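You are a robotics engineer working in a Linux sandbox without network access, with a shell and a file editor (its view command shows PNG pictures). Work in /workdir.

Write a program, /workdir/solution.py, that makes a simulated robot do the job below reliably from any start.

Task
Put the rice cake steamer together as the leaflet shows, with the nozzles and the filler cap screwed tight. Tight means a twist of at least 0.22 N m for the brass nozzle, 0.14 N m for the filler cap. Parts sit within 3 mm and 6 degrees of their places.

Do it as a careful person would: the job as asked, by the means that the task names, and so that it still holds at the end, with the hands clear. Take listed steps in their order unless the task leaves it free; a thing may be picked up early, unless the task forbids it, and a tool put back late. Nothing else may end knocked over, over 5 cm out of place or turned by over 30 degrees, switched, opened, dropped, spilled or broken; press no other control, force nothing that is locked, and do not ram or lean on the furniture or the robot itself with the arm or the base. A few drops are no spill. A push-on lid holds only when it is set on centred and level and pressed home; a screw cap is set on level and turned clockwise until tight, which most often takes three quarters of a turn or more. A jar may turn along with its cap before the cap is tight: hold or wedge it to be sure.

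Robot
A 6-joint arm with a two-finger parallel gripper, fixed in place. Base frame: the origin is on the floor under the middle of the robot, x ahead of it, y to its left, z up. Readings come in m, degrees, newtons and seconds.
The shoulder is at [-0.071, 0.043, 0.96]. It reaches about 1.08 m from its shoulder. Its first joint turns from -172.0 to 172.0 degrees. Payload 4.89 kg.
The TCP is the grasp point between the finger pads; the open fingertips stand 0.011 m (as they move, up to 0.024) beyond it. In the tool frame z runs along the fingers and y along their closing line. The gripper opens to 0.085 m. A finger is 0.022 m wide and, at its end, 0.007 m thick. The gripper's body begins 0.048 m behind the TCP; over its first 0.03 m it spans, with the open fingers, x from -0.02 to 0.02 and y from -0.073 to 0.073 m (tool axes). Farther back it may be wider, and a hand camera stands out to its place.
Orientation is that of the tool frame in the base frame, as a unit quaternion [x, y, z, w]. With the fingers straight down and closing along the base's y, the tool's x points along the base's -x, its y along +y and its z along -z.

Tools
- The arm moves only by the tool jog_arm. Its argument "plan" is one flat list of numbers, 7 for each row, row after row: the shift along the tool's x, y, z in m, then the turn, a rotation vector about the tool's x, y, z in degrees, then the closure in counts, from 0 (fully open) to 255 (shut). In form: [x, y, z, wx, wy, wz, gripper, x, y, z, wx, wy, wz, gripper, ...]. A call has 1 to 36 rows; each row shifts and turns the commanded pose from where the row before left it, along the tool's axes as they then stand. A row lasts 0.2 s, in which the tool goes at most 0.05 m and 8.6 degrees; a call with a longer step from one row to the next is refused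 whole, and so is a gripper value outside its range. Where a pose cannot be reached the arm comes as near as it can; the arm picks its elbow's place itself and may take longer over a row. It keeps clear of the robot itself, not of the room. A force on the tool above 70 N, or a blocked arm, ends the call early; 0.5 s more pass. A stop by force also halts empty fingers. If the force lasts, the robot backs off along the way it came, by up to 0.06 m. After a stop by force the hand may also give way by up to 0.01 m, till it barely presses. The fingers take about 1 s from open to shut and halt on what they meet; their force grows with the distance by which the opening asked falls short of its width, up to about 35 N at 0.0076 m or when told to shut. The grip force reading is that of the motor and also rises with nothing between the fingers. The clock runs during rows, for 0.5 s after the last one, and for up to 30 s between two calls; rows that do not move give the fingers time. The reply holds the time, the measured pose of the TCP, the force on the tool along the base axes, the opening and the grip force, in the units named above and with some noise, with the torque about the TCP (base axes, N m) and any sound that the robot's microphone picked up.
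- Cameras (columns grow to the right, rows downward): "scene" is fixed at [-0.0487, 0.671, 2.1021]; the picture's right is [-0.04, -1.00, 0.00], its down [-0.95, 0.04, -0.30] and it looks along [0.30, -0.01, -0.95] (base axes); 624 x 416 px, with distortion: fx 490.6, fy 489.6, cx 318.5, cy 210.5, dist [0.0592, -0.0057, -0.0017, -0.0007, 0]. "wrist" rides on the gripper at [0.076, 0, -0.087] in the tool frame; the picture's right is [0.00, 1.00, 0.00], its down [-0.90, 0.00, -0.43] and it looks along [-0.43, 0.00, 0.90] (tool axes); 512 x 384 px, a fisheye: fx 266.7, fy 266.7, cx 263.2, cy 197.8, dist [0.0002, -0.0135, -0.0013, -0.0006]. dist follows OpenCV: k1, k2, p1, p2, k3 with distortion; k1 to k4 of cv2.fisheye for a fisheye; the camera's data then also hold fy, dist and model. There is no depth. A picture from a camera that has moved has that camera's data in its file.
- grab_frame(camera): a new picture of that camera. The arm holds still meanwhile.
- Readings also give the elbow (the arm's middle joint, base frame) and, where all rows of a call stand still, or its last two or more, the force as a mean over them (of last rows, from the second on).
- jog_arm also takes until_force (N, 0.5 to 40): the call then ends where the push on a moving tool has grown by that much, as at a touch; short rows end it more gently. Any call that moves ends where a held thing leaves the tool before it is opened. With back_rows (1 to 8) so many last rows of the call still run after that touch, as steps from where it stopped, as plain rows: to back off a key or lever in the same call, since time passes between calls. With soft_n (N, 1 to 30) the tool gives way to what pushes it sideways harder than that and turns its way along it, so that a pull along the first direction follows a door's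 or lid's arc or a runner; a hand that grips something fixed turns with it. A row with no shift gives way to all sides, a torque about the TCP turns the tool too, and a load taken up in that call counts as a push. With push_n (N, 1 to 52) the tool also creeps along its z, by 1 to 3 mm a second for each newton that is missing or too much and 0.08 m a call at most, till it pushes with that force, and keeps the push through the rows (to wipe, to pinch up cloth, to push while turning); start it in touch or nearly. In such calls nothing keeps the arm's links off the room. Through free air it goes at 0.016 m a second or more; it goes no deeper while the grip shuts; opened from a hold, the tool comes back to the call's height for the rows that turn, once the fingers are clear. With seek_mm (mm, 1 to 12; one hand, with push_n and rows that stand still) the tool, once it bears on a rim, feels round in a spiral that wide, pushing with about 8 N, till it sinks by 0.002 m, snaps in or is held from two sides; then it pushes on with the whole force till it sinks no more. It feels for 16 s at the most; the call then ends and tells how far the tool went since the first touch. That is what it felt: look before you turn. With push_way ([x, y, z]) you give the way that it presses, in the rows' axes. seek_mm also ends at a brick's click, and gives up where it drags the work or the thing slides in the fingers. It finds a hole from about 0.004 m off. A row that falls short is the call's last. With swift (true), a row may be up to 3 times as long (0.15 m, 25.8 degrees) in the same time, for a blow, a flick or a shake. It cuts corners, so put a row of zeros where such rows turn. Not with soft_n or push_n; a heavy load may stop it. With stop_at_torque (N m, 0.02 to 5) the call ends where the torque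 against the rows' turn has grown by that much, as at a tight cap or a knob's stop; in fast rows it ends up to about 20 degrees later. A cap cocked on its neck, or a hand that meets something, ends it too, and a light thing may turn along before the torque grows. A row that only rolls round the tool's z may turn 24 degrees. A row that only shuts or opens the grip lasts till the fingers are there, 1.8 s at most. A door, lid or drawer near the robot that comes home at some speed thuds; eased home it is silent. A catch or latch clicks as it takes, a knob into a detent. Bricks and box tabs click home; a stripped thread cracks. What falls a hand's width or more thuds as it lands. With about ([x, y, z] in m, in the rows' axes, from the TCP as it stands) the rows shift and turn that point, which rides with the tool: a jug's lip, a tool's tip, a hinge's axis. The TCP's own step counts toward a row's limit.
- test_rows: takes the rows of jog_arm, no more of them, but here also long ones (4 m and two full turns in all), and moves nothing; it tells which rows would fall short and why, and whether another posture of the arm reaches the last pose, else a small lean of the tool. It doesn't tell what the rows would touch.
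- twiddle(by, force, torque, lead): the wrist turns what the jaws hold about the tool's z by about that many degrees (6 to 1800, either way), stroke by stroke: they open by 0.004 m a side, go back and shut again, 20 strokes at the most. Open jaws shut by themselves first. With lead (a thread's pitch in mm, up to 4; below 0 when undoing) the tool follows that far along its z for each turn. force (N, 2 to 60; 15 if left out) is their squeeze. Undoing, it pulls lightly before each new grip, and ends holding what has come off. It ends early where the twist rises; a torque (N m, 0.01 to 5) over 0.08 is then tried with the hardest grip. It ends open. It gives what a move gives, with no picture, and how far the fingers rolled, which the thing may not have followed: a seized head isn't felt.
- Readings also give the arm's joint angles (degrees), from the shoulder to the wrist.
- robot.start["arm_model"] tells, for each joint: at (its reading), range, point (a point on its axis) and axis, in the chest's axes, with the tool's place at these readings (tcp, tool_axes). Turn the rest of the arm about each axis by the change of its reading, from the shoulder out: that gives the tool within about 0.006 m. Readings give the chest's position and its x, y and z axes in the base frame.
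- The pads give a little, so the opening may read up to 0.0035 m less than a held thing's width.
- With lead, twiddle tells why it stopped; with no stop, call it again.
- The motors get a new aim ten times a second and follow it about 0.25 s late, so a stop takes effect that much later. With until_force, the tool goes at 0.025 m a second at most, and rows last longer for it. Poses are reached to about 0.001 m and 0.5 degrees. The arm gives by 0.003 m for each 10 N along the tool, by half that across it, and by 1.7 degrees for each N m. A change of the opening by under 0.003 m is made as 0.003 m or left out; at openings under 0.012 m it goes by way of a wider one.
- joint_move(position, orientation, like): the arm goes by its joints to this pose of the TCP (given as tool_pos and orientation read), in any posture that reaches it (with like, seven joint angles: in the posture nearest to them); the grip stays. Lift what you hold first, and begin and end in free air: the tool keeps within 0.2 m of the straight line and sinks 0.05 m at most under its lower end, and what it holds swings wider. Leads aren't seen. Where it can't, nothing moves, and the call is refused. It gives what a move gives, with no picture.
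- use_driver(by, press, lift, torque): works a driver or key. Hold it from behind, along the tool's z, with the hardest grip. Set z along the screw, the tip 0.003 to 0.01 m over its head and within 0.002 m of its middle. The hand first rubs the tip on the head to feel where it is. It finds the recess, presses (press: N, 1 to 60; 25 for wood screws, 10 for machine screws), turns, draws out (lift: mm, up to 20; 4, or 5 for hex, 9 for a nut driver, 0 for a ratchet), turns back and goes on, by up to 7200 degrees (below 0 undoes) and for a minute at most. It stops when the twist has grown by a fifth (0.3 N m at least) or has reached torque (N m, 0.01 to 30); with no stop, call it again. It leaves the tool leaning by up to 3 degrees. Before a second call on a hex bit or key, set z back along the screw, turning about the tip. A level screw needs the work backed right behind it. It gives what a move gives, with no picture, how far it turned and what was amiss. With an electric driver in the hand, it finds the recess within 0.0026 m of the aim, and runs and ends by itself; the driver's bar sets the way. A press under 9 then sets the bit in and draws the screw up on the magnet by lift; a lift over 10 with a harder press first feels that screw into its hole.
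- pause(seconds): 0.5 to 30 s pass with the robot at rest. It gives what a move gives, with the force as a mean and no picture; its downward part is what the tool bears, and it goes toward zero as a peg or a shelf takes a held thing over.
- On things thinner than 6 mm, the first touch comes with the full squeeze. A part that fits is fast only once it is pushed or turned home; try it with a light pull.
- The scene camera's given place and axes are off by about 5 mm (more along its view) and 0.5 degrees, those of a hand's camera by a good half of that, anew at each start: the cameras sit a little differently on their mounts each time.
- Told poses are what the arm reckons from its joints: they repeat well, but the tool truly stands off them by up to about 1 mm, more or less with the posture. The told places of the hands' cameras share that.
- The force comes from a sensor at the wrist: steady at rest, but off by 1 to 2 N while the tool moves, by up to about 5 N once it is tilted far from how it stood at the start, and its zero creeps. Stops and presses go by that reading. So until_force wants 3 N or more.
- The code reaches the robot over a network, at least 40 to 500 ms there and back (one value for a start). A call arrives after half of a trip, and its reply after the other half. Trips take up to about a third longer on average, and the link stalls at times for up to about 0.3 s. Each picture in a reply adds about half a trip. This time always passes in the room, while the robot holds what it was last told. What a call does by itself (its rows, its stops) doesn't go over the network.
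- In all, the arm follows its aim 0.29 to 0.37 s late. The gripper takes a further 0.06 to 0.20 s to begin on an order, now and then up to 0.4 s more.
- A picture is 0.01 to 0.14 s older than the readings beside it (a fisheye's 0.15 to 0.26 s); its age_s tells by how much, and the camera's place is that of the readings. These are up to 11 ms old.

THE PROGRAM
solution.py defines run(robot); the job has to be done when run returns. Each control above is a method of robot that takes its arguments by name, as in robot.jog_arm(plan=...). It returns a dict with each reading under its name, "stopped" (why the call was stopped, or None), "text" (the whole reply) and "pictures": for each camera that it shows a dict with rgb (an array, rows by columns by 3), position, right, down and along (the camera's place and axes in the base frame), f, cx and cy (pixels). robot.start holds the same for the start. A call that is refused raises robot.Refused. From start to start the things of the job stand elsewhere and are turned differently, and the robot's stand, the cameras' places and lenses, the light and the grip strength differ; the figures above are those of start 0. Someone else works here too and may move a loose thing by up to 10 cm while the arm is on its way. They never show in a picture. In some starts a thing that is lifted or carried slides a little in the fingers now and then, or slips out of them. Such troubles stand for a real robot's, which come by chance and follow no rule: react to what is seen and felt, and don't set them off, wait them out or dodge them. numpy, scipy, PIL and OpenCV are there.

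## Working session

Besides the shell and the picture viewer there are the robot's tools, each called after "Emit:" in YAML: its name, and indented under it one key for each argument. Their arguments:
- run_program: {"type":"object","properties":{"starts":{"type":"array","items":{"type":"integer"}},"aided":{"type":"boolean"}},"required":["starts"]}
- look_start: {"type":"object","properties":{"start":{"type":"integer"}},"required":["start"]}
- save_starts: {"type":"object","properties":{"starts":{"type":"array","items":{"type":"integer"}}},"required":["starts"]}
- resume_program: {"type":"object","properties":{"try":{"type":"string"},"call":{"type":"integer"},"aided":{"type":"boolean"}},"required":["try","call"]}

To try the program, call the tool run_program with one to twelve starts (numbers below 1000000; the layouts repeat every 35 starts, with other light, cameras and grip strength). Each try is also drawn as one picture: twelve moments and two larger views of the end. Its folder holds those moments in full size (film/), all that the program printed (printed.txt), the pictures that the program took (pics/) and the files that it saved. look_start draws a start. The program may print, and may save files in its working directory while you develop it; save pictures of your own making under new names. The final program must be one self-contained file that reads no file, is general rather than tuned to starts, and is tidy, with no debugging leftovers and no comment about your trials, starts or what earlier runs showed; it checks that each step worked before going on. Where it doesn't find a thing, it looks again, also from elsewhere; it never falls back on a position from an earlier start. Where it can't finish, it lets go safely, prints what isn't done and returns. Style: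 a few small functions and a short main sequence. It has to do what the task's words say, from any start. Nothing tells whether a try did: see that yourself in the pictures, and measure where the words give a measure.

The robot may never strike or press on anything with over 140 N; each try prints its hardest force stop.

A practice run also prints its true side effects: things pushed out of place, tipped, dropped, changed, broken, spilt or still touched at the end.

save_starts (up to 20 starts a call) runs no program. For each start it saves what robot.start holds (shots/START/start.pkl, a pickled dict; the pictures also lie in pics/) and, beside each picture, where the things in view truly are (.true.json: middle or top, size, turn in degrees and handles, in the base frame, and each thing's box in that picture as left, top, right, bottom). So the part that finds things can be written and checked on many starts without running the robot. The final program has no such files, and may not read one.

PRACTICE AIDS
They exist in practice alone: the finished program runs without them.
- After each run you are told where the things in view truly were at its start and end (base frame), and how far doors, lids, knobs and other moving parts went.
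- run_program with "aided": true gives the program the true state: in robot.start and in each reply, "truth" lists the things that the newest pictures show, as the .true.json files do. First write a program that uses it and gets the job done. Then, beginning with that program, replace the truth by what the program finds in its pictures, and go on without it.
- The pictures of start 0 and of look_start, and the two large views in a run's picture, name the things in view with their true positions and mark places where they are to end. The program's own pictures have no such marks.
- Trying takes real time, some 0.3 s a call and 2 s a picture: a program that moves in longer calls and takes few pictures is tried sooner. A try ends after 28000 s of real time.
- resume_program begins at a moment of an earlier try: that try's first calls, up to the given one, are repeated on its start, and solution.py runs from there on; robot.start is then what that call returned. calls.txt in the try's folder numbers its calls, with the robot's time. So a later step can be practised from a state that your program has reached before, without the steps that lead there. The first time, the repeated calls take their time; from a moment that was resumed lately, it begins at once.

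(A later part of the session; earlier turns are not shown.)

```bash
cd /workdir && cat src/40_arm.py src/50_job.py
```

```text
# ---------------------------------------------------------------- moving

class Arm:
    """The robot's controls in base-frame poses, with the latest readings."""

    def __init__(self, robot):
        self.robot, self.body, self.mount, self.closure = robot, Body(robot.start), np.eye(4), 0.0
        self.read(robot.start)
        self.aim = self.tool

    def read(self, reply):
        self.tool = pose_of(reply['tool_pos'], Rotation.from_quat(reply['orientation']).as_matrix())
        self.force, self.torque = np.array(reply['force']), np.array(reply['wrist_torque'])
        self.opening, self.squeeze, self.stopped = reply['opening'], reply['gripper_force'], reply['stopped']
        self.reply = reply  #DEV
        dev_reply(self, reply)  #DEV

    def follow(self, path, step=0.048, rest=0, **options):
        """Goes through a path of poses and finger openings (m), by at most step per row, then rests some rows.
        Gives whether it got to the end: only a stop that the options ask for may keep it from that."""
        rows = []
        for goal in path:
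            if np.ndim(goal) == 0:
                self.closure = float(np.clip(255 * (1 - goal / 0.085), 0, 255))
                rows.append((0, 0, 0, 0, 0, 0, self.closure))
                continue
            shift, swing = goal[:3, 3] - self.aim[:3, 3], turn_of(self.aim[:3, :3].T @ goal[:3, :3]).round(6)
            most = 8.4 if swing[:2].any() or np.linalg.norm(shift) > MM else 23.8
            count = int(np.ceil(max(np.linalg.norm(shift) / step, np.linalg.norm(swing) / most) - 1e-6))
            rows += [(*shift @ self.aim[:3, :3] @ turn(swing * i / count) / count, *swing / count, self.closure)
                     for i in range(count)]
            self.aim = goal
        rows += [(0, 0, 0, 0, 0, 0, self.closure)] * rest
        for first in range(0, len(rows), 36):
            self.read(self.robot.jog_arm(plan=np.ravel(rows[first:first + 36]).tolist(), **options))
            if self.stopped:
                self.aim = self.tool
                if not options:
                    raise Trouble(f'the arm was stopped ({self.stopped})')
                return False
        return True

    def sync(self):
        """At rest in free air: moves the reckoned aim to the measured pose, where the arm's steps don't explain it."""
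        shift, swing = (self.tool - self.aim)[:3, 3], turn_of(self.tool[:3, :3] @ self.aim[:3, :3].T)
        shift, swing = shift * (np.abs(shift) > (0.6 * MM, 0.6 * MM, 1.2 * MM)), swing * (np.abs(swing) > 0.4)
        self.aim = pose_of(self.aim[:3, 3] + shift, turn(swing) @ self.aim[:3, :3])
        return shift.any() or swing.any()

    def settle(self, pose):
        """Goes straight to a pose nearby, in free air, and trims what the readings show to be left over."""
        for _ in range(3):
            self.follow([pose], 0.015, rest=1)
            if not self.sync():
                break

    def lift(self, height):
        self.follow([self.body.drawn_in(shifted(self.aim, UP * height), 0.003)], 0.012, rest=2)

    def shut_on(self, grip):
        """Shuts the fingers and makes sure that they hold something of the grip's width."""
        self.follow([0.0])
        self.make_sure_of(grip)

    def make_sure_of(self, grip):
        if not grip.holds(self.opening):
            raise Trouble('the part is not in the fingers')

    def look(self, camera='wrist'):
        picture = self.robot.grab_frame(camera=camera)['pictures'][camera]
        return View(picture, self.mount, self.tool, self.opening) if camera == 'wrist' else View(picture)



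# ---------------------------------------------------------------- the bench

@dataclass
class Seat:
    """Where parts of a kind go (mm, in the boiler's frame), the height over that where they begin to slide on,
    the height where a thread takes them, and the twist (N m) that they are tightened with."""
    places: np.ndarray
    entry: float
    thread: float = 0.0
    twist: float = 0.0


SEATS = {'dish': Seat(np.array([UP * 78]), 18), 'nozzle': Seat(STUDS + UP * 81, 13, 5.2, 0.3),
         'cap': Seat(np.array([UP * 82]), 14, 6, 0.2), 'tube': Seat(STUDS + UP * 93, 20),
         'sleeve': Seat(STUDS + UP * 133, 70), 'stick': Seat(np.array([HOLDER + UP * 18]), 46.5)}
FIRST_TURN, THREAD_TURN = 40, 1080
GOOD_FIT = 0.78
TRAY = 4 * MM
USUAL_TABLE = 0.74


class Bench:
    """The arm, and where things were last seen: the boiler with what is on it, the loose parts, the part in hand."""

    def __init__(self, robot):
        self.arm = Arm(robot)
        self.body = self.arm.body
        self.boiler, self.loose, self.load, self.taken, self.turned = None, [], None, None, 0
        self.stands, self.trays, self.troubles = [], [], 0
        self.open_seats = {kind: list(seat.places) for kind, seat in SEATS.items()}

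    def things(self, *but):
        return [t for t in [self.boiler, *self.loose, *self.stands] if t is not None and t not in but]

    def travel(self, goal, opening=None):
        """Takes the hand to a pose by a free way, and sets the fingers to an opening on arriving."""
        arm = self.arm
        arm.sync()
        over, down = route(self.body, arm.aim, goal, max(arm.opening, opening or 0), self.things(), self.load)
        down += [opening] * (opening is not None)
        for path in (over, down) if over[-1][2, 3] > goal[2, 3] + 0.01 else (over + down,):
            arm.follow(path, rest=2)
            arm.sync()

    def look_at(self, point, distance, roll, tilt):
        """A picture of a point from about that distance, with the last joint at about roll."""
        axes = hand_axes(self.body.outward(point) + 180 - roll, tilt)
        self.travel(self.body.drawn_in(pose_of(point - axes @ (0.076 - 0.2 * distance, 0, 0.98 * distance - 0.087),
                                               axes), 0.025))
        return self.arm.look()

    def note_loose(self, view, wanted=None):
        """Takes in and gives the loose parts that a view shows; one at a new place replaces one that is not seen."""
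        middle = np.r_[view.pose[:2, 3] + 0.3 * view.pose[:2, 2] * (view.pose[2, 3] - self.table), self.table + TRAY]
        seen = []
        for kind, seats in self.open_seats.items():
            known = [t for t in self.loose if t.kind == kind]
            fits = detect(view, kind, STANDS.get(kind, [()]), middle, 0.28, [self.boiler], len(seats) + 2 * bool(seats))
            found = self.believed(view, fits)[:len(seats)]
            in_doubt = [t for t in known if not (t.view and any(apart(t.middle, p.middle) < 5 * MM for p in found))]
            if (any(view.shows(t.skin(), self.things(t)).all() for t in in_doubt)
                    or kind == wanted and len(known) - len(in_doubt) < len(seats)):
                fits += [(part, quality - 0.04) for part, quality in detect_astray(view, kind, middle, 0.28, [self.boiler])]
                found = self.believed(view, fits)[:len(seats)]
            unseen = [t for t in known if all(apart(t.middle, p.middle) > 1.7 * t.shape.radius * MM for p in found)]
            unseen.sort(key=lambda t: len(outline(view, t)[0]))
            self.loose = [t for t in self.loose if t.kind != kind] + (found + unseen)[:len(seats)]
            seen += found
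        dev_loose(self, view)  #DEV
        return seen

    def believed(self, view, fits):
        """The parts that fit well and stand free of the boiler and of those that fit better."""
        parts = []
        for part, quality in sorted(fits, key=lambda f: -f[1]):
            if (quality > GOOD_FIT and apart(part.middle, self.boiler.pose) > 0.1
                    and view.shows(part.skin(), [self.boiler, *parts]).mean() > 0.6):
                parts.append(part)
        return parts

    def open_places(self, part, lying):
        """The clearest poses on the trays where a part could stand, or else lie so that it can be stood up."""
        grip, things, rated = GRIPS[part.kind], self.things(part), []
        leaning = np.array([grip.across(38, side) for side in (1, -1)])
        for tray in self.trays:
            xs, ys = (np.arange(low, high, 0.02) for low, high in zip(tray.min_bound, tray.max_bound))
            for place in (np.array((x, y, self.table + TRAY)) for x in xs for y in ys):
                for there in ([laid(part.kind, place, self.body.outward(place) + swing) for swing in range(90, 271, 45)]
                              if lying else [part.at(pose_of(place))]):
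                    skin = there.skin()
                    if (skin[:, :2] @ tray.equations[:, :2].T + tray.equations[:, 2]).max() > 0.003:
                        continue
                    gap = min(clearance(skin, 0, things), 0.07)
                    if gap > 0.02 and (not lying or pose_cost(self.body, there.pose @ leaning, 0.05, 0.06, things).min() < 5):
                        rated.append((gap - 0.1 * np.linalg.norm(place - self.body.base), there.pose))
        return np.array([pose @ pose_of(np.zeros(3), turn(UP * yaw))
                         for _, pose in sorted(rated, key=lambda r: -r[0])[:300 if lying else 20]
                         for yaw in range(0, 1 if lying else 360, 20)]).reshape(-1, 4, 4)

    def seated(self, kind, place, height=0.0):
        """A part of a kind at a place on the boiler, or higher by height (mm)."""
        return Thing(kind, self.boiler.pose @ pose_of((place + UP * height) * MM))

    @property
    def table(self):
        return self.boiler.foot[2]

    @property
    def sides(self):
        """Points on the table to the right and to the left of the boiler."""
        return [self.boiler.foot + polar(0.29, self.body.outward(self.boiler.foot) + swing, 0.03)
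                for swing in (-108, 92)]

    @property
    def held(self):
        return self.load.at(self.arm.tool @ self.load.pose)


def find_boiler(bench):
    """Finds the boiler where it was or where the scene picture shows it, else by looking round."""
    arm, known = bench.arm, bench.boiler
    ahead = known.foot if known else np.r_[arm.tool[:2, 3], USUAL_TABLE]
    likely = [ahead] if known else [place for place, *_ in
                                    spot(arm.look('scene'), [rings(BARE_BOILER)], 100, ahead, 0.9, 3 * MM, 2)]
    around = [np.r_[bench.body.base[:2], ahead[2]] + polar(0.75, bench.body.outward(ahead) + swing)
              for swing in (-25, 5, -55, 35, -85)]
    for point in likely + around:
        view = bench.look_at(point + UP * 0.08, 0.32, 0, -5)
        for boiler, quality in detect(view, 'boiler', [known.fitted if known else ()], point, 0.3, count=3)[:1]:
            print('boiler', boiler.foot, quality)  #DEV
            if quality > 0.68:
                bench.boiler = boiler.at(facing([view], boiler, known))
                return
    raise Trouble('the boiler was not found')


def feel_height(bench):
    """Touches the boiler's top with the fingertips, between the studs, and corrects its height by that."""
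    arm, boiler = bench.arm, bench.boiler
    point = min(moved(boiler.pose, polar(48, np.array([30, 150, 270]), 78) * MM),
                key=lambda p: np.linalg.norm(p - bench.body.base))
    touch = pose_of(point + UP * finger_tip(0.016), hand_axes(bench.body.outward(point) + 180, 0))
    bench.travel(shifted(touch, UP * 0.035), 0.016)
    if arm.follow([shifted(touch, UP * h * MM) for h in steps(35, 8, 5) + steps(8, -10, 1.3)], until_force=4):
        raise Trouble('the boiler was not felt where it was seen')
    dev_state(arm, 'felt %.1f' % ((arm.tool - touch)[2, 3] / MM))  #DEV
    boiler.pose = shifted(boiler.pose, UP * (arm.tool - touch)[2, 3])
    arm.lift(0.03)


def calibrate(bench):
    """Finds how the hand's camera sits, from pictures of the boiler with the hand turned five ways and a touch."""
    views = [bench.look_at(bench.boiler.foot + UP * 0.08, *way)
             for way in ((0.2, -150, 22), (0.22, -75, 0), (0.2, 150, 22), (0.22, 75, 0), (0.2, 0, -20))]
    bench.boiler.pose = facing(views, bench.boiler)
    bench.boiler.pose, _, quality = find_mount(views, bench.boiler, (5, 5, 4, 0, 0, 5))
    print('calibration', bench.boiler.foot, quality)  #DEV
    if quality < GOOD_FIT:
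        raise Trouble('the pictures of the boiler do not agree')
    feel_height(bench)
    bench.boiler.pose, mount, quality = find_mount(views, bench.boiler, (5, 5, 0.1, 0, 0, 5))
    bench.arm.mount, bench.body.ground = bench.arm.mount @ mount, bench.table + TRAY
    print('calibration', bench.boiler.foot, bench.arm.mount[:3, 3] / MM, quality)  #DEV


def search(bench, kind):
    """Looks for loose parts of a kind: where they were last seen, then beside the boiler, from several sides."""
    known = [np.r_[t.middle[:2, 3], bench.table + 0.035] for t in bench.loose if t.kind == kind]
    near = np.copysign(90, bench.body.roll(bench.arm.aim))
    for roll, tilt in np.roll([(near, 5), (-near, 5), (140, 15), (0, -10)], -bench.troubles, 0):
        for point in ([np.mean(known, 0)] if known else []) + bench.sides:
            seen = [t for t in bench.note_loose(bench.look_at(point, 0.33, roll, tilt), kind) if t.kind == kind]
            if seen:
                return seen
    raise Trouble(f'no {kind} is to be seen')


def survey(bench):
    """Finds the boiler, the camera's mount, the parts on both sides and the ground that they take up on their trays."""
    find_boiler(bench)
    calibrate(bench)
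    for point in bench.sides:
        bench.note_loose(bench.look_at(point, 0.34, -90, 5))
    groups = [[t.skin()[:, :2] for t in bench.loose if np.linalg.norm(t.foot - side) < 0.25] for side in bench.sides]
    bench.trays = [ConvexHull(np.vstack(group)) for group in groups if group]
```

```bash
cd /workdir && cat src/60_steps.py
```

```text
# ---------------------------------------------------------------- the steps

def goals_at(bench, kind, place):
    """The ways in which a part may go on its seat: turned as it fits, and with a first turn if it is screwed."""
    first_turn = (0, -FIRST_TURN / 2, -FIRST_TURN) if SEATS[kind].twist else (0,)
    return [[bench.boiler.pose @ pose_of(place * MM, turn(UP * (yaw + more))) for more in first_turn]
            for yaw in range(0, 360, 120 if kind == 'dish' else 10)]


def take_hold(bench, tool, grip, touch=0):
    """Lets the open hand down from over a part to a grasp and shuts it there. Within touch mm of the grasp
    the fingertips may meet the ground, and then stay just over it."""
    arm, up = bench.arm, np.cross(np.cross(tool[:3, 1], UP), tool[:3, 1])
    heights = steps((arm.aim - tool)[2, 3] / up[2] / MM, touch, 5) + steps(touch, -2 * bool(grip.sag), 1.3)
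    if not arm.follow([shifted(tool, up * height * MM) for height in heights], until_force=5):
        if not touch or (arm.tool - tool)[2, 3] > touch * MM:
            raise Trouble('something is in the way of the fingers')
        dev_state(arm, 'touched %.1f' % ((arm.tool - tool)[2, 3] / MM))  #DEV
        arm.follow([shifted(arm.aim, up * (finger_tip(grip.width * MM) - finger_tip(arm.opening) + 0.4 * MM))])
    arm.shut_on(grip)
    dev_state(arm, 'shut')  #DEV


def pick_up(bench, part, grasp):
    """Has a close look at a loose part, takes it and lifts it."""
    arm, grip, others = bench.arm, GRIPS[part.kind], bench.things(part)
    tool = part.pose @ grasp
    up = np.cross(np.cross(tool[:3, 1], UP), tool[:3, 1])
    bench.travel(shifted(tool, up * (45 if part.lying else part.shape.height - grip.low + 22) * MM),
                 (grip.width + grip.play) * MM)
    view = arm.look()
    pose, quality = fit(view, part, (2, 2, 0.3, 0, 0, 2 * (part.kind in TURNS)), others)
    dev_fit(bench, view, 'pick', part, pose, quality)  #DEV
    if quality < 0.85 or lean_of(pose) > 1:
        askew = fit_askew(view, part, others, [part.view] * bool(part.view))
        dev_fit(bench, view, 'askew', part, *askew)  #DEV
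        if askew[1] > quality + 0.08 or lean_of(pose) > 1:
            pose, quality = askew
    if quality < 0.6:
        raise Trouble(f'the {part.kind} is no longer where it was')
    part.pose = pose
    take_hold(bench, pose @ grasp, grip, 6 * (part.lying or part.kind == 'dish'))
    bench.loose.remove(part)
    bench.stands += [Thing('stand', pose)] * bool(part.fitted)
    bench.taken, bench.load = Thing(part.kind, pose), Thing(part.kind, np.linalg.inv(arm.tool) @ pose)
    bench.load.pose[1, 3] = np.linalg.inv(grasp)[1, 3]
    arm.lift(0.028)


def put_down(bench):
    """Sets the part in hand down on a tray, upright if the grasp allows it; else where it was taken from."""
    arm, kind, pose = bench.arm, bench.load.kind, bench.taken.pose
    for lying in (False, True):
        places = bench.open_places(bench.load, lying)
        costs = pose_cost(bench.body, places @ np.linalg.inv(bench.load.pose), 0.035,
                          arm.opening + EASE * MM, bench.things())
        if np.isfinite(costs).any():
            pose = places[np.argmin(costs + np.linspace(0, 3, len(costs)))]
            break
    tool = pose @ np.linalg.inv(bench.load.pose)
    bench.travel(shifted(tool, UP * 0.035))
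    arm.follow([shifted(tool, UP * h * MM) for h in steps(35, 8, 5) + steps(8, -12, 1.3)], until_force=4)
    dev_state(arm, 'put down %s lean %.0f off %.1f' % (pose[:3, 3], lean_of(pose), (arm.tool - tool)[2, 3] / MM))  #DEV
    bench.loose.append(bench.held)
    let_go(bench, kind, GRIPS[kind])


def make_way(bench, part):
    """Sets a part down anew in the open, or, if the hand cannot get at it, a neighbour of it."""
    near = [t for t in bench.loose if apart(t.middle, part.middle) < 0.14]
    for thing in sorted(near, key=lambda t: apart(t.middle, part.middle)):
        for lying in (False, True)[:1 + thing.lying]:
            cost, grasp, goal = plan_grasp(bench.body, thing, bench.open_places(thing, lying)[:, None], 0.035,
                                           bench.things(thing), bench.body.roll(bench.arm.tool))
            if cost < np.inf:
                dev_plan(bench, cost, grasp, goal, thing)  #DEV
                pick_up(bench, thing, grasp)
                measure_load(bench, bench.arm.look(), 0)
                return put_down(bench)
    raise Trouble(f'the {part.kind} cannot be reached')


def fetch(bench, kind, place):
    """Picks up a loose part of a kind, after standing up fallen ones and making room.
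    Gives the pose that it is to take, in the boiler's frame."""
    for _ in range(6):
        parts = sorted(search(bench, kind), key=lambda part: not part.lying)
        if not parts[0].lying:
            plans = [(*plan_grasp(bench.body, part, goals_at(bench, kind, place), (SEATS[kind].entry + 15) * MM,
                                  bench.things(part), bench.body.roll(bench.arm.tool)), part) for part in parts]
            cost, grasp, goal, part = min(plans, key=lambda plan: plan[0])
            if cost < np.inf:
                dev_plan(bench, cost, grasp, goal, part)  #DEV
                pick_up(bench, part, grasp)
                return np.linalg.inv(bench.boiler.pose) @ goal
        make_way(bench, parts[0])
    raise Trouble(f'no {kind} can be taken to its seat')


def measure_load(bench, view, enough=0.5):
    """Finds how the part sits in the fingers: as it was, unless the picture shows that it has slid."""
    arm = bench.arm
    arm.make_sure_of(GRIPS[bench.load.kind])
    spread = np.array((2, 0.7, 2, 2, 3, 2) if bench.load.kind == 'dish' else (2, 0.5, 2, 0.5, 3, 0))
    pose, quality = None, -1
    notes = ''  #DEV
    for share in (0.2, 1, 3):
        tried = fit(view, bench.held, spread * share, (), arm.tool @ pose_of((0, 0, 0.012)))
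        notes += '%.2f/' % tried[1]  #DEV
        if tried[1] > quality + 0.06:
            pose, quality = tried
    dev_fit(bench, view, 'held', bench.held, pose, quality, notes)  #DEV
    if quality < enough:
        raise Trouble(f'the {bench.load.kind} does not sit in the fingers as it should')
    bench.load.pose = np.linalg.inv(arm.tool) @ pose


def measure_boiler(bench, view, others):
    pose, quality = fit(view, bench.boiler, (2, 2, 0, 0, 0, 1.2), others)
    dev_fit(bench, view, 'boiler', bench.boiler, pose, quality)  #DEV
    if quality < 0.6:
        raise Trouble('the boiler is no longer where it was')
    bench.boiler.pose = pose


def set_on(bench, goal):
    """Brings the part in hand over its seat and lets it down until it bears there, feeling round on a rim."""
    arm, kind = bench.arm, bench.load.kind
    seat = SEATS[kind]

    def tool_at(height):
        return shifted(bench.boiler.pose @ goal @ np.linalg.inv(bench.load.pose), UP * height * MM)

    def seated():
        arm.make_sure_of(GRIPS[kind])
        dev_state(arm, 'down, short by %.1f' % ((arm.tool - tool_at(seat.thread))[2, 3] / MM))  #DEV
        return abs((arm.tool - tool_at(seat.thread))[2, 3]) < 2.8 * MM

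    back = polar(-(bench.load.shape.radius + 10) * MM, bearing(tool_at(0)[:3, 0]))
    stands = np.array([bench.body.drawn_in(shifted(tool_at(seat.entry + more), back)) for more in range(28, 200, 10)])
    bench.travel(stands[np.argmax(bench.body.room(stands, arm.opening, bench.things(), bench.load) > 0.018)])
    view = arm.look()
    measure_load(bench, view)
    measure_boiler(bench, view, [bench.held])
    for _ in range(3):
        bench.travel(tool_at(seat.entry + 8))
        measure_load(bench, arm.look())
        dev_offset(bench)  #DEV
        arm.settle(tool_at(seat.entry + 4))
        dev_err(arm, tool_at(seat.entry + 4))  #DEV
        inside, near = seat.entry - 5, min(seat.entry - 5, seat.thread + 6)
        heights = steps(seat.entry + 4, inside, 1.3) + steps(inside, near, 4) + steps(near, seat.thread - 10, 1.3)
        if arm.follow([tool_at(height) for height in heights], until_force=4):
            raise Trouble(f'the {kind} does not bear on its seat')
        if seated():
            return
        arm.follow([], rest=4, push_n=6, push_way=(-arm.tool[2, :3]).tolist(), seek_mm=4)
        arm.aim = arm.tool
        if seated():
            return
        arm.lift(max(tool_at(seat.entry + 8)[2, 3] - arm.tool[2, 3], 0.008))
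    raise Trouble(f'the {kind} does not go on its seat')


def let_go(bench, kind, grip):
    """Opens the fingers and lifts them off a part."""
    bench.load = None
    bench.arm.follow([(grip.width + EASE) * MM])
    bench.arm.lift((SHAPES[kind].height - grip.low + 14 + 30 * (kind == 'sleeve')) * MM)


def check(bench, kind, place):
    """Sees, if need be from other sides, that a part sits on its seat or on the start of its thread."""
    for roll in (None, -90, 90):
        if roll:
            find_boiler(bench)
        part = bench.seated(kind, place, SEATS[kind].thread)
        view = bench.look_at(part.foot, 0.28, roll, 5) if roll else bench.arm.look()
        boiler, quality = fit(view, bench.boiler, (2, 2, 0, 0, 0, 1.2), [part])
        dev_fit(bench, view, 'boiler', bench.boiler, boiler, quality)  #DEV
        if quality > 0.7:
            bench.boiler.pose = boiler
        part = bench.seated(kind, place, SEATS[kind].thread)
        pose, quality = fit(view, part, (1.5, 1.5, 1.5, 0.5, 0.5, 0), [bench.boiler])
        dev_fit(bench, view, 'check', part, pose, quality)  #DEV
        if quality > 0.65 and apart(pose, part.pose) < 3.5 * MM:
            return
    raise Trouble(f'the {kind} is not in its place')


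def place_part(bench, kind, place):
    """Takes a part of a kind and leaves it on its seat, a threaded one with a first turn."""
    arm = bench.arm
    set_on(bench, fetch(bench, kind, place))
    if SEATS[kind].thread:
        arm.follow(helix(arm.aim, bench.held.foot, steps(0, FIRST_TURN, 20), MM / FIRST_TURN), stop_at_torque=0.2)
        dev_state(arm, 'first turn')  #DEV
        bench.turned = FIRST_TURN
    let_go(bench, kind, GRIPS[kind])
    check(bench, kind, place)


def come_over(bench, part, tool, grip):
    bench.travel(shifted(tool, UP * (part.shape.height - grip.low + 12) * MM), (grip.width + EASE) * MM)


def screw_down(bench, kind, place):
    """Turns a part down its thread, stroke by stroke and slowly at the end, until it is snug."""
    arm, grip, part = bench.arm, GRIPS[kind], bench.seated(kind, place)
    sink = SEATS[kind].thread * MM / THREAD_TURN
    grasp, stroke = plan_stroke(bench.body, part, grip, 128, bench.things())
    print('   stroke', stroke, 'tilt', 180 - lean_of(grasp))  #DEV

    def start():
        return shifted(part.pose @ grasp, UP * sink * max(THREAD_TURN - bench.turned, 0))

    come_over(bench, part, start(), grip)
    take_hold(bench, start(), grip)
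    for _ in range(int(1.5 * THREAD_TURN / stroke) + 2):
        fast = np.clip(THREAD_TURN - 60 - bench.turned, 0, stroke)
        free = (arm.follow(helix(start(), part.foot, steps(0, fast, 23.5), sink), stop_at_torque=0.2)
                and arm.follow(helix(start(), part.foot, steps(fast, stroke, 6), sink), stop_at_torque=0.13))
        done = (bearing(start()[:3, 1]) - bearing(arm.aim[:3, 1]) + 10) % 360 - 10
        bench.turned += done
        dev_state(arm, 'stroke %.0f turned %.0f' % (done, bench.turned))  #DEV
        if not free and bench.turned > THREAD_TURN - 60:
            return let_go(bench, kind, grip)
        arm.follow([(grip.width + EASE) * MM, *helix(start(), part.foot, steps(done, 0, 23.5))], rest=2)
        if arm.sync():
            arm.settle(start())
        arm.shut_on(grip)
    raise Trouble(f'the {kind} does not go down its thread')


def tighten(bench, kind, place):
    """Grips a part that is snug and turns it on by small steps, until the wrist feels its twist."""
    arm, grip, twist, part = bench.arm, WRENCHES[kind], SEATS[kind].twist, bench.seated(kind, place)

    def felt():
        return (arm.torque + np.cross(arm.tool[:3, 3] - part.foot, arm.force))[2]

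    grasp, stroke = plan_stroke(bench.body, part, grip, 40, bench.things())
    print('   wrench', stroke, 'tilt', 180 - lean_of(grasp))  #DEV
    start = helix(part.pose @ grasp, part.foot, [max(stroke - 44, 0) / 2])[0]
    for _ in range(4):
        come_over(bench, part, start, grip)
        idle = most = felt()
        take_hold(bench, start, grip)
        for pose in helix(start, part.foot, steps(0, min(stroke, 44), 2)):
            arm.follow([pose], rest=1)
            most = max(most, felt())
            print(' %.2f' % (felt() - idle), end='')  #DEV
            if most - idle > twist:
                break
        dev_state(arm, 'idle %.2f' % idle)  #DEV
        let_go(bench, kind, grip)
        dev_twist(most - felt())  #DEV
        if most - felt() > 0.87 * twist:
            return
    raise Trouble(f'the {kind} does not get tight')


def fit_part(bench, kind):
    """Fits a part of a kind to the farthest seat that is open; from then on it counts as part of the boiler."""
    seats = bench.open_seats[kind]
    seats.sort(key=lambda place: np.linalg.norm(bench.seated(kind, place).foot - bench.body.base))
    x0, y0, z0 = place = seats[-1]
    for step in (place_part, screw_down, tighten) if SEATS[kind].thread else (place_part,):
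        persist(bench, step, kind, place)
    bench.boiler.fitted += tuple((x + x0, y + y0, foot + z0, top + z0, *rest)
                                 for x, y, foot, top, *rest in SHAPES[kind].solids)
    seats.pop()
    dev_save(bench, kind + ' done')  #DEV


def back_off(bench):
    """Frees the hand after trouble: a part that it still carries is set down."""
    arm = bench.arm
    arm.follow([], rest=3)
    if bench.load and arm.opening > 0.8 * MM:
        return put_down(bench)
    if bench.load:
        bench.loose.append(bench.taken.at(shifted(bench.taken.pose, (bench.held.foot - bench.taken.foot) * (1, 1, 0))))
    bench.load = None
    arm.follow([min(arm.opening + EASE * MM, 0.085)] * (arm.closure == 255))
    arm.lift(0.06)


def persist(bench, step, *arguments):
    """Does a step; after trouble it backs off, looks for the boiler anew and tries again."""
    for bench.troubles in range(6):
        try:
            if bench.troubles:
                back_off(bench)
                find_boiler(bench)
            return step(bench, *arguments)
        except (Trouble, bench.arm.robot.Refused) as trouble:
            print('Trouble:', trouble)
            dev_trouble(bench, trouble)  #DEV
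    raise Trouble(f'{step.__name__} did not work')


def run(robot):
    robot = Counted(robot)  #DEV
    bench = Bench(robot)
    try:
        persist(bench, survey)
        dev_save(bench, 'surveyed')  #DEV
        if dev_order(bench): return dev_end(bench)  #DEV
        for kind, seats in bench.open_seats.items():
            while seats:
                fit_part(bench, kind)
    except Trouble:
        print('Not done:', ', '.join(kind for kind, seats in bench.open_seats.items() if seats))
    with suppress(Trouble, robot.Refused):
        back_off(bench)
    dev_end(bench)  #DEV
```

```bash
cd /workdir && cat dev/devhooks.py dev/x6.py dev/build.py dev/lg.sh dev/lg2.sh dev/ed.py dev/tv.py dev/t9.py; ls runs | tail -30
```

```text
import pickle as _pk
np.set_printoptions(suppress=True, precision=4, linewidth=200)
NAMES={'steamer boiler':'boiler','drip dish':'dish','bamboo tube':'tube','rattan sleeve':'sleeve','push stick':'stick','brass nozzle':'nozzle','filler cap':'cap'}
_N=[0]; _TR=[None]; import time as _tm; _T0=_tm.time()
def dev_reply(arm, reply):
    extra=[l for l in reply['text'].split('\n') if l.split(':')[0] not in ('time_s','mean force','tool_pos','orientation','force','wrist_torque','opening','gripper_force','joint angles','elbow','chest position','chest axes',"joints allow a turn about the tool's z of") and l.strip()]
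    if extra: print('   t=%.1f'%reply['time_s'],' | '.join(extra)[:230])
def dev_state(arm,tag):
    print('   %s t=%.1f p=%s F=%s T=%s w=%.1f sq=%.0f'%(tag,arm.reply['time_s'],(arm.tool[:3,3]*1000).round(1),arm.force,arm.torque,arm.opening*1000,arm.squeeze))
def dev_draw(view,things,tag,others=()):
    s=2
    im=cv2.resize(np.asarray(view.lens['rgb'])[:,:,::-1],None,fx=s,fy=s,interpolation=cv2.INTER_CUBIC)
    for t in things:
        p,n=outline(view,t,[o for o in list(things)+list(others) if o is not t])
        if len(p):
            for q in view.pixels(moved(t.pose,p)): cv2.circle(im,tuple(int(v) for v in np.rint(((q+.5)*s-.5)*16)),10,(0,255,0),-1,cv2.LINE_AA,4)
    _N[0]+=1
    cv2.imwrite('v%03d_%s.jpg'%(_N[0],tag),im,[cv2.IMWRITE_JPEG_QUALITY,88])
    lens={k:v for k,v in view.lens.items()}
    _pk.dump(dict(lens=lens,pose=view.pose,tool=view.tool,opening=view.opening,things=[(t.kind,t.pose,t.fitted) for t in things],others=[(t.kind,t.pose,t.fitted) for t in others],truth=_TR[0]),open('v%03d_%s.pkl'%(_N[0],tag),'wb'))
def dev_loose(bench,view):
    print('   loose',' '.join('%s(%.0f,%.0f%s)'%(t.kind[:2],t.foot[0]*1000,t.foot[1]*1000,' L%.0f'%lean_of(t.pose) if lean_of(t.pose)>1 else '') for t in bench.loose))
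    dev_draw(view,bench.loose,'loose')

class Counted:
    def __init__(s,robot,n=0,start=None): s._r=robot; s.n=n; s.start=start or robot.start; s.last=robot.start
    def __getattr__(s,name):
        f=getattr(s._r,name)
        if name=='Refused': return f
        def g(**k):
            s.n+=1; r=f(**k)
            if 'tool_pos' in r: s.last=r
            if name=='grab_frame': _TR[0]=r.get('truth')
            return r
        return g
def dev_save(bench,tag):
    a=bench.arm
    if tag=='surveyed':
        for t in a.robot.start.get('truth') or []:
            if 'boiler' in t['name'] and abs(wrapped(t['yaw']-bearing(bench.boiler.pose[:3,0])))>5: dev_note('WRONG YAW')
        if len(bench.loose)!=12: dev_note('survey saw %d'%len(bench.loose))
    st=dict(n=a.robot.n,start=a.robot.start,last={k:v for k,v in a.robot.last.items() if k!='pictures'},mount=a.mount,aim=a.aim,closure=a.closure,boiler=bench.boiler.pose,fitted=bench.boiler.fitted,seats=bench.open_seats,loose=[(t.kind,t.pose) for t in bench.loose],load=(bench.load.kind,bench.load.pose) if bench.load else None)
    _pk.dump(st,open('state_%d.pkl'%a.robot.n,'wb')); print('== saved',tag,'call',a.robot.n,'t=%.0f real=%.0f cpu=%.0f'%(a.reply['time_s'],_tm.time()-_T0,_tm.process_time()))
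def dev_load(robot,path):
    st=_pk.load(open(path,'rb'))
    bench=Bench(Counted(robot,st['n'],st['start'])); a=bench.arm
    a.read(st['last']); a.robot.last=st['last']; a.mount,a.aim,a.closure=st['mount'],st['aim'],st['closure']
    bench.boiler=Thing('boiler',st['boiler'],st['fitted']); bench.open_seats=st['seats']; bench.loose=[Thing(*t) for t in st['loose']]; bench.load=Thing(*st['load']) if st['load'] else None
    return bench

def dev_plan(bench,cost,grasp,goal,part):
    b=bench.body; a,c=part.pose@grasp,goal@grasp
    print('plan %s (%.0f,%.0f) cost %.1f tilt %.0f pick slack %.0f roll %.0f place slack %.0f roll %.0f'%(part.kind,*part.foot[:2]*1000,cost,np.degrees(np.arcsin(grasp[2,0])),b.slack(a)*1000,b.roll(a),b.slack(c)*1000,b.roll(c)))
def dev_truth(kind,pose):
    T=[t for t in _TR[0] or [] if NAMES.get(t['name'])==kind]
    if not T or kind=='boiler': return ''
    c=moved(pose,UP*SHAPES[kind].height/2000)
    t=min(T,key=lambda t:np.linalg.norm(c-t['centre']))
    return 'err %s tilt %s'%(((c-t['centre'])*1000).round(1),t.get('tilt'))
def dev_fit(bench,view,tag,thing,pose,q,note=''):
    print('   '+note,'%s %s q %.2f moved %s turn %s lean %.1f %s [v%d]'%(tag,thing.kind,q,((pose-thing.pose)[:3,3]*1000).round(1),turn_of(pose[:3,:3]@thing.pose[:3,:3].T).round(1),lean_of(pose),dev_truth(thing.kind,pose),_N[0]+1))
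    dev_draw(view,[thing.at(pose)],tag+'_'+thing.kind,[] if tag=='held' else [t for t in bench.things(thing)+([bench.held] if bench.load else [])])
def dev_err(arm,pose):
    print('   off',((arm.tool-pose)[:3,3]*1000).round(1),turn_of(arm.tool[:3,:3]@pose[:3,:3].T).round(1))

PEEK=[False]
def dev_peek(bench,part):
    if PEEK[0]:
        bench.arm.look()
        print('      truth',[(t['centre'],t['yaw'],t['tilt']) for t in _TR[0] or [] if NAMES.get(t['name']) in (part.kind,'boiler') and np.hypot(*(part.foot-t['centre'])[:2])<0.06])
OFFSET=[0]
def dev_offset(bench): pass
def dev_order(bench): return False
def dev_note(s): _LOG.append(s); print('NOTE',s)
_LOG=[];_TW=[]
def dev_twist(t): print('   twist %.3f'%t); _TW.append('%.2f'%t)
def dev_end(bench):
    print(' '*2100); print('twists',*_TW,'left',sum(map(len,bench.open_seats.values())),'real %.0f'%(_tm.time()-_T0)); print(*_LOG[:8],sep='\n')
def dev_trouble(bench,trouble):
    _LOG.append('t=%.0f %s'%(bench.arm.reply['time_s'],str(trouble)[:70]))
    a=bench.arm; dev_state(a,'TROUBLE call %d'%a.robot.n)
    for cam in ('wrist','scene'):
        v=a.look(cam); dev_draw(v,[],'trouble_'+cam)
    print('      truth',[(t['name'],t['centre'],t['tilt']) for t in _TR[0] or [] if t['name'] in NAMES])
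_rng=np.random.default_rng()
def topple(bench,kind):
    arm=bench.arm
    fetch(bench,kind,bench.open_seats[kind][-1])
    foot=bench.taken.foot+(polar(0.03,bench.body.outward(bench.taken.foot)+180) if kind=='stick' else 0)
    for _ in range(200):
        h=_rng.uniform(0,360); pose=pose_of(foot+UP*0.012,turn(polar(24,h+90))@bench.held.pose[:3,:3])
        tool=pose@np.linalg.inv(bench.load.pose)
        if np.isfinite(pose_cost(bench.body,tool,0.03,0.05,bench.things())): break
    arm.follow([shifted(tool,UP*0.02),tool],0.015,rest=2)
    arm.follow([0.06],rest=4)
    dev_note('topple %s toward %.0f'%(kind,wrapped(h-bench.body.outward(foot))))
    raise Trouble('dropped on purpose')
def drill(bench,kind,done=set()):
    if kind not in done:
        done.add(kind)
        try: topple(bench,kind)
        except Trouble as e:
            if 'purpose' not in str(e): done.discard(kind); raise
            bench.loose.append(bench.taken); bench.load=None; bench.arm.lift(0.06)
    if kind=='stick': place_part(bench,kind,bench.open_seats[kind][-1])
    else:
        fetch(bench,kind,bench.open_seats[kind][-1]); put_down(bench)
    dev_note(kind+' ok')
def dev_order(bench):
    fit_part(bench,'dish'); dev_note('dish ok')
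    persist(bench,drill,'tube')
    persist(bench,drill,'stick')
    return True
import sys,glob,re
final='final' in sys.argv
extra=[a for a in sys.argv[1:] if a.endswith('.py')]
s=''.join(open(f).read() for f in sorted(glob.glob('src/*.py')))
if final: s=''.join(l for l in s.splitlines(True) if '#DEV' not in l).rstrip()+'\n'
else: s+=open('dev/devhooks.py').read()+''.join(open(f).read() for f in extra)
open('solution.py','w').write(s)
compile(s,'solution.py','exec')
#!/bin/bash
grep -v "loose\|truth" runs/$1/printed.txt | sed 's/the force on the tool changed by as much as was asked.*/force/; s/; the commanded pose.*//; s/the torque grew by the amount asked/torque/' | cut -c1-${2:-175}
#!/bin/bash
# usage: lg2.sh run from-pattern to-pattern width
sed -n "/$2/,/$3/p" runs/$1/printed.txt | grep -v "truth\|^boiler\|^   off\|stopped in row.*: the force on the tool changed" | sed 's/; the commanded pose.*//; s/ turn \[[^]]*\]//; s/ T=\[[^]]*\]//; s/ no([0-9,]*)//g; s/ ca([0-9,]*)//g; s/  */ /g' | cut -c1-${4:-150}
def sub(path,a,b,n=1):
    s=open(path).read(); assert s.count(a)>=1,(path,a); open(path,'w').write(s.replace(a,b) if n==0 else s.replace(a,b,n))
def cut(path,a,b,new):
    s=open(path).read(); i=s.index(a); j=s.index(b,i) if b else len(s); open(path,'w').write(s[:i]+new+s[j:])
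import sys,glob,pickle,time
exec(open('solution.py').read())
def loadv(f):
    d=pickle.load(open(f,'rb'))
    v=View(d['lens'],np.eye(4),d['tool'],d['opening']); v.pose=d['pose']
    return v,[Thing(*t) for t in d['things']],[Thing(*t) for t in d['others']],d.get('truth')
def crop(v,things,others=(),s=5,half=60,dots=True):
    c=v.pixels(moved(things[0].pose,UP*things[0].shape.height/2000)); x0,y0=int(c[0]-half),int(c[1]-half)
    M=np.array([[s,0,-(x0-.5)*s-.5],[0,s,-(y0-.5)*s-.5]],float)
    im=cv2.warpAffine((np.sqrt(np.asarray(v.lens['rgb'])[:,:,::-1]/255.)*255).astype(np.uint8),M,(2*half*s,2*half*s),flags=cv2.INTER_CUBIC)
    for t in things if dots else []:
        p,n=outline(v,t,others)
        if not len(p): continue
        px=v.pixels(moved(t.pose,p)); g,w=find_edges(v,px,n,1.5)
        for q,gg,ww in zip(px,g,w):
            col=(0,255,0) if abs(gg)<0.9 and ww>0.4 else (0,255,255) if abs(gg)<0.9 else (0,0,255)
            cv2.circle(im,tuple(int(a) for a in np.rint((M@np.r_[q,1])*16)),22,col,-1,cv2.LINE_AA,4)
    return im
def mont(ims,cols,out='dev/a.png'):
    h=max(i.shape[0] for i in ims);w=max(i.shape[1] for i in ims)
    ims=[cv2.copyMakeBorder(i,0,h-i.shape[0],0,w-i.shape[1],0) for i in ims]
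    while len(ims)%cols: ims.append(np.zeros_like(ims[0]))
    cv2.imwrite(out,np.vstack([np.hstack(ims[i:i+cols]) for i in range(0,len(ims),cols)]))
exec(open('dev/tv.py').read())
N={'tube':'bamboo tube','stick':'push stick','dish':'drip dish'}
ims=[]
for run,kind,lo in (('013_start1','tube',36),('013_start16','stick',40),('014_start47','dish',7)):
    fs=[f for f in sorted(glob.glob(f'runs/{run}/v*loose.pkl')) if int(f.split('/v')[1][:3])>=lo]
    n=0
    for f in fs:
        v,T,O,tr=loadv(f)
        t=[t for t in tr if t['name']==N[kind] and t['tilt']>10]
        if not t: continue
        n+=1
        if n>9: break
        t=t[0]; b=[x for x in tr if 'boiler' in x['name']]
        B=[Thing('boiler',pose_of((*b[0]['centre'][:2],0.74),turn(UP*b[0]['yaw'])))] if b else []
        middle=np.r_[v.pose[:2, 3] + 0.3 * v.pose[:2, 2] * (v.pose[2, 3] - 0.74), 0.744]
        t0=time.time(); F=detect_astray(v,kind,middle,0.28,B)
        print(f[5:-10],'px',v.pixels(np.array(t['centre'])).round(),'t %.1f'%(time.time()-t0),t['tilt'],' | '.join('%.2f %s L%.0f h%.0f'%(q,((p.middle[:3,3]-t['centre'])*1000).round().astype(int),lean_of(p.pose),bearing(p.pose[:3,2])) for p,q in F[:4]))
        if n<=4: ims.append(crop(v,[min(F,key=lambda f:np.linalg.norm(f[0].middle[:3,3]-t['centre']))[0]] if F else [Thing(kind,pose_of(t['centre']))],B,s=3,half=65))
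mont(ims,4)
012_start2
012_start3
012_start4
013_start1
013_start16
013_start2
014_start1
014_start10
014_start11
014_start15
014_start17
014_start3
014_start41
014_start44
014_start47
014_start5
014_start7
014_start8
015_start0
015_start1
015_start10
015_start12
015_start15
015_start17
015_start19
015_start44
015_start47
015_start6
015_start7
015_start8
```

```bash
cd /workdir && for s in 6 8; do echo "=== $s"; dev/lg2.sh 015_start$s "NOTE dish ok" "twists" 135 | grep -v "^ loose"; done
```

```text
=== 6
NOTE dish ok
plan tube (739,396) cost 1.9 tilt -4 pick slack 133 roll -91 place slack 40 roll -60
 pick tube q 0.99 moved [ 0. -0.1 -0.1] lean 0.0 err [ 0.4 1.1 -0.2] tilt 0 [v11]
 shut t=125.2 p=[739.1 394.9 848.6] F=[0.2 0.4 0.4] w=34.0 sq=26
NOTE topple tube toward -130
plan tube (719,364) cost 1.5 tilt 50 pick slack 195 roll -114 place slack 45 roll -114
 pick tube q 0.65 moved [-0.3 0.3 -3.7] lean 96.5 err [ 1.2 -2.8 -2.5] tilt 104 [v13]
 askew tube q 0.94 moved [-0.1 1.7 6.6] lean 104.4 err [ 0.7 -0.2 0.4] tilt 104 [v14]
 shut t=159.9 p=[741.9 264.4 770.1] F=[ 1.2 1. -1.2] w=33.6 sq=26
 0.92/0.87/0.95/ held tube q 0.92 moved [0.1 0.1 0.3] lean 104.2 err [-0. -0.1 0.6] tilt 104 [v15]
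 put down [0.348 0.8704 0.7439] lean 0 off 0.1 t=173.9 p=[334.1 870.2 848. ] F=[ 0.2 -1.4 -0.7] w=33.6 sq=27
plan tube (638,495) cost 2.1 tilt -4 pick slack 155 roll -101 place slack 40 roll -60
 pick tube q 0.97 moved [ 0.3 -0.5 -0.1] lean 0.0 err [ 0.4 0.1 -0.2] tilt 0 [v17]
 shut t=198.8 p=[638.5 494. 847.1] F=[ 0.8 -0.1 0.8] w=34.0 sq=26
 put down [0.6289 0.4863 0.7439] lean 0 off -0.3 t=206.6 p=[628.4 486.3 846.9] F=[0.3 0.6 0.9] w=34.0 sq=27
NOTE tube ok
plan stick (781,454) cost 0.0 tilt 0 pick slack 59 roll -97 place slack 177 roll -95
 pick stick q 0.91 moved [ 0.3 -0.8 -0.1] lean 0.0 err [ 0.5 -0.2 -0.2] tilt 0 [v19]
 shut t=224.3 p=[781.6 453.1 874.8] F=[-0.3 0.1 0.7] w=13.7 sq=27
NOTE topple stick toward 88
plan tube (683,438) cost 0.0 tilt 0 pick slack 154 roll -95 place slack 36 roll -94
 pick tube q 0.99 moved [ 0.2 -0.4 0. ] lean 0.0 err [ 0.5 0.9 -0.1] tilt 0 [v21]
 shut t=256.4 p=[683.8 438.4 847.2] F=[0. 0. 0.9] w=33.2 sq=26
 0.84/0.97/0.95/ held tube q 0.97 moved [-0.4 0.2 0.7] lean 0.6 err [0.1 0.2 0.3] tilt 1 [v22]
 put down [0.6889 0.3863 0.7439] lean 0 off 0.6 t=266.8 p=[689. 386.6 847.1] F=[0.2 0.3 1. ] w=33.2 sq=26
plan tube (628,487) cost 0.1 tilt 0 pick slack 168 roll -100 place slack 181 roll -101
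 pick tube q 0.98 moved [ 0.1 -0.4 0. ] lean 0.0 err [ 0.5 0.5 -0.1] tilt 0 [v24]
 shut t=297.9 p=[629.2 486.3 847.9] F=[0.3 0. 0.3] w=34.0 sq=27
 0.94/0.97/0.97/ held tube q 0.94 moved [-0.2 0. 0.1] lean 0.1 err [-0.1 0.8 -0.3] tilt 1 [v25]
 put down [0.6289 0.4663 0.7439] lean 0 off -0.1 t=308.2 p=[630.2 466.1 847.7] F=[ 0.5 -0.2 0.7] w=34.0 sq=26
plan stick (727,434) cost 0.0 tilt 0 pick slack 123 roll -96 place slack 177 roll -95
 pick stick q 0.47 moved [-1.1 -2.4 0. ] lean 2.5 err [ 35.3 -41. 58.5] tilt 92 [v27]
 askew stick q 0.68 moved [ 2.8 -2.5 3.3] lean 17.0 err [ 24. -33. 58.9] tilt 92 [v28]
Trouble: the part is not in the fingers
 TROUBLE call 128 t=341.3 p=[697.2 450.2 871.6] F=[-0.3 -0.9 0.3] w=0.0 sq=22
plan stick (722,441) cost 0.0 tilt 0 pick slack 123 roll 75 place slack 176 roll 74
 pick stick q 0.42 moved [ 0.8 -3. 0.2] lean 3.4 err [ 31.2 -33.8 58.8] tilt 92 [v32]
 askew stick q 0.62 moved [-18.8 18.3 8.5] lean 7.2 err [ 20.9 -21.3 66.7] tilt 92 [v33]
Trouble: the part is not in the fingers
 TROUBLE call 143 t=381.4 p=[714.8 446.9 881. ] F=[ 0.3 -0.3 0.5] w=0.0 sq=22
plan stick (735,425) cost 4.0 tilt -50 pick slack 136 roll -91 place slack 218 roll -91
 pick stick q 0.89 moved [-0.1 -0.1 3.1] lean 88.0 err [-0.6 1.2 -1. ] tilt 92 [v37]
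 askew stick q 0.99 moved [-0.6 0.2 6.5] lean 92.5 err [-1. 1.7 -3.1] tilt 92 [v38]
 shut t=431.5 p=[643.9 520.7 769. ] F=[-0.7 -2.7 2.3] w=14.1 sq=26
 0.95/1.00/1.00/ held stick q 0.95 moved [ 0.5 0.4 -0.2] lean 92.4 err [-0.9 1.5 -2.3] tilt 92 [v39]
 put down [0.268 0.9304 0.7439] lean 0 off 1.5 t=446.5 p=[248.7 923.7 875.9] F=[ 0.1 -1.6 -1. ] w=14.1 sq=26
plan stick (268,931) cost 7.3 tilt -20 pick slack 42 roll 10 place slack 263 roll 5
 pick stick q 0.92 moved [-0.4 0.1 -0.1] lean 0.0 err [ 0.3 -0.1 -0.3] tilt 0 [v41]
 shut t=470.2 p=[265.2 927.4 876. ] F=[ 0.6 -0.2 0.1] w=14.1 sq=27
 0.87/0.95/0.98/ held stick q 0.95 moved [1.5 1.4 0.4] lean 0.2 err [1.4 1.6 0.3] tilt 0 [v42]
 boiler boiler q 0.89 moved [-0. -0.3 0. ] lean 0.0 [v43]
 0.91/0.92/0.94/ held stick q 0.91 moved [-0.3 -0.6 0.3] lean 0.2 err [1.3 1.4 0.4] tilt 0 [v44]
 down, short by 0.7 t=491.1 p=[414. 631.7 890.1] F=[ 0.8 -0.2 -0.1] w=14.1 sq=27
 boiler boiler q 0.84 moved [0.4 0.3 0. ] lean 0.0 [v45]
 check stick q 0.94 moved [ 0. -0. -0.9] lean 0.4 err [ 1.9 1.5 -1. ] tilt 0 [v46]
NOTE stick ok
 
twists left 11 real 1371
=== 8
NOTE dish ok
plan tube (642,402) cost 0.1 tilt 0 pick slack 209 roll -96 place slack 196 roll -99
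 pick tube q 0.97 moved [-0.2 -0.2 -0.1] lean 0.0 err [ 0.3 -0.2 0. ] tilt 0 [v11]
 shut t=111.0 p=[640.9 402.2 847.6] F=[-0.2 -0.2 0.9] w=33.5 sq=22
NOTE topple tube toward 142
plan tube (640,390) cost 18.1 tilt 90 pick slack 285 roll 15 place slack 150 roll 35
 pick tube q 0.00 moved [0. 0. 0.] lean 92.0 err [0.1 0.5 2.1] tilt 92 [v13]
 askew tube q 0.00 moved [0. 0. 0.] lean 92.0 err [0.1 0.5 2.1] tilt 92 [v14]
Trouble: the tube is no longer where it was
 TROUBLE call 59 t=144.7 p=[589.2 382.8 832.2] F=[ 0. -0.7 26.2] w=52.7 sq=5
plan sleeve (565,324) cost 0.3 tilt 0 pick slack 328 roll 80 place slack 68 roll 85
 pick sleeve q 0.95 moved [0.3 0.1 0.1] lean 0.0 err [ 1. -0.2 0.1] tilt 0 [v18]
 shut t=182.6 p=[565.4 324.1 782.7] F=[0.2 0. 0.6] w=42.8 sq=22
 0.87/0.92/0.90/ held sleeve q 0.87 moved [ 0. 0.2 -0. ] lean 0.6 err [0.1 0.2 0.7] tilt 0 [v19]
 put down [0.2419 0.7819 0.7441] lean 0 off 0.5 t=195.2 p=[241.4 782.3 783.2] F=[0.3 0.1 0.5] w=42.8 sq=22
plan tube (641,389) cost 3.4 tilt 45 pick slack 439 roll 15 place slack 42 roll 32
 pick tube q 0.00 moved [0. 0. 0.] lean 93.4 err [0.5 0.4 3. ] tilt 92 [v21]
 askew tube q 0.00 moved [0. 0. 0.] lean 93.4 err [0.5 0.4 3. ] tilt 92 [v22]
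Trouble: the tube is no longer where it was
 TROUBLE call 85 t=220.9 p=[537.6 371.6 819.8] F=[ 0. 1.2 -0.6] w=49.3 sq=0
plan tube (640,389) cost 3.6 tilt 50 pick slack 439 roll 16 place slack 48 roll 20
 pick tube q 0.00 moved [0. 0. 0.] lean 94.2 err [0.1 0. 3.6] tilt 92 [v26]
 askew tube q 0.00 moved [0. 0. 0.] lean 94.2 err [0.1 0. 3.6] tilt 92 [v27]
Trouble: the tube is no longer where it was
 TROUBLE call 97 t=261.4 p=[538. 371.5 819.9] F=[ 0.1 0.6 -0.3] w=49.3 sq=0
plan tube (642,389) cost 4.8 tilt 60 pick slack 429 roll 17 place slack 104 roll 20
 pick tube q 0.71 moved [-0. 0.8 -0.6] lean 99.8 err [ 2.7 1.9 -5.7] tilt 92 [v31]
 askew tube q 0.93 moved [-2. -0.2 -1.3] lean 92.6 err [0.1 0. 0.4] tilt 92 [v32]
 shut t=299.4 p=[540.9 372.6 774.2] F=[-0.2 0.9 0.2] w=33.3 sq=22
 0.81/0.93/0.93/ held tube q 0.93 moved [ 0. -0.7 -0.6] lean 92.3 err [0.1 0. 0.6] tilt 92 [v33]
 put down [0.592 0.3915 0.7441] lean 0 off 11.2 t=308.7 p=[594. 403.8 855.5] F=[0.9 1.1 0.2] w=33.3 sq=22
plan tube (677,334) cost 0.1 tilt 0 pick slack 214 roll -13 place slack 196 roll -10
 pick tube q 0.97 moved [-0.3 0. 0. ] lean 0.0 err [ 0.2 -0.9 0.1] tilt 0 [v35]
 shut t=334.4 p=[677.3 334.6 848.2] F=[0.6 0.5 0.8] w=33.5 sq=22
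 put down [0.552 0.3315 0.7441] lean 0 off 0.2 t=343.9 p=[552.6 331.6 848.4] F=[0.5 0.5 0.9] w=33.5 sq=22
NOTE tube ok
plan stick (722,410) cost 0.1 tilt 0 pick slack 132 roll -98 place slack 98 roll -100
 pick stick q 0.80 moved [ 0.1 -0.6 -0. ] lean 0.0 err [ 1.1 -0.7 0. ] tilt 0 [v37]
 askew stick q 0.92 moved [-0.7 -0.2 -2.8] lean 0.4 err [ 0.5 0.1 -2.8] tilt 0 [v38]
 shut t=372.4 p=[721.7 410.4 871.6] F=[0.1 0.1 1.2] w=14.0 sq=22
NOTE topple stick toward -111
plan stick (699,377) cost 0.1 tilt 0 pick slack 146 roll -96 place slack 98 roll -100
 pick stick q 0.30 moved [-0.9 2.2 0.6] lean 13.3 err [-5. 49.4 54.7] tilt 85 [v40]
 askew stick q 0.59 moved [ 0.5 -0.5 3.1] lean 12.9 err [-3.7 47.1 57.3] tilt 85 [v41]
Trouble: the stick is no longer where it was
 TROUBLE call 146 t=396.8 p=[723.3 356.1 926.9] F=[0.4 0. 1. ] w=30.0 sq=0
plan stick (699,382) cost 0.0 tilt -45 pick slack 216 roll 74 place slack 60 roll 75
 pick stick q 0.91 moved [0.1 0.4 1.4] lean 78.2 err [ 1. -1.5 -2.2] tilt 85 [v45]
 askew stick q 0.97 moved [-0.3 1.3 9.2] lean 83.1 err [ 0.9 -1.5 -0.2] tilt 85 [v46]
 shut t=440.9 p=[728.9 258.8 787.1] F=[0.6 0.7 1.3] w=14.0 sq=22
 0.91/0.96/0.97/ held stick q 0.91 moved [-0.2 -0.1 0.3] lean 83.2 err [ 1.2 -1.4 -0.3] tilt 85 [v47]
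 put down [0.1819 0.8619 0.7441] lean 0 off 1.8 t=454.8 p=[161.9 862.3 876.9] F=[0.1 1.7 0.1] w=13.5 sq=22
plan stick (189,862) cost 0.1 tilt 0 pick slack 40 roll -97 place slack 97 roll -100
 pick stick q 0.92 moved [-0.2 0.1 0. ] lean 0.0 err [0.5 0.1 0.1] tilt 0 [v49]
 shut t=478.6 p=[189.3 862. 874.2] F=[0.5 0.1 0.9] w=14.0 sq=22
 0.99/0.99/0.98/ held stick q 0.99 moved [-1. 0.8 0.2] lean 0.3 err [0.5 0.2 0.7] tilt 0 [v50]
 boiler boiler q 0.90 moved [-1.3 0.1 0. ] lean 0.0 [v51]
 0.95/0.93/0.93/ held stick q 0.95 moved [ 0.2 -0.1 0.2] lean 0.1 err [0.6 0.6 0.3] tilt 0 [v52]
 down, short by 0.7 t=497.3 p=[443.6 713.8 888.5] F=[0.3 0.1 0.6] w=14.0 sq=22
 boiler boiler q 0.91 moved [ 0.3 -0.2 -0. ] lean 0.0 [v53]
 check stick q 0.92 moved [ 0.2 -0.1 -0.8] lean 0.2 err [-0.4 0.1 -0.7] tilt 0 [v54]
NOTE stick ok
 
twists left 11 real 1457
```

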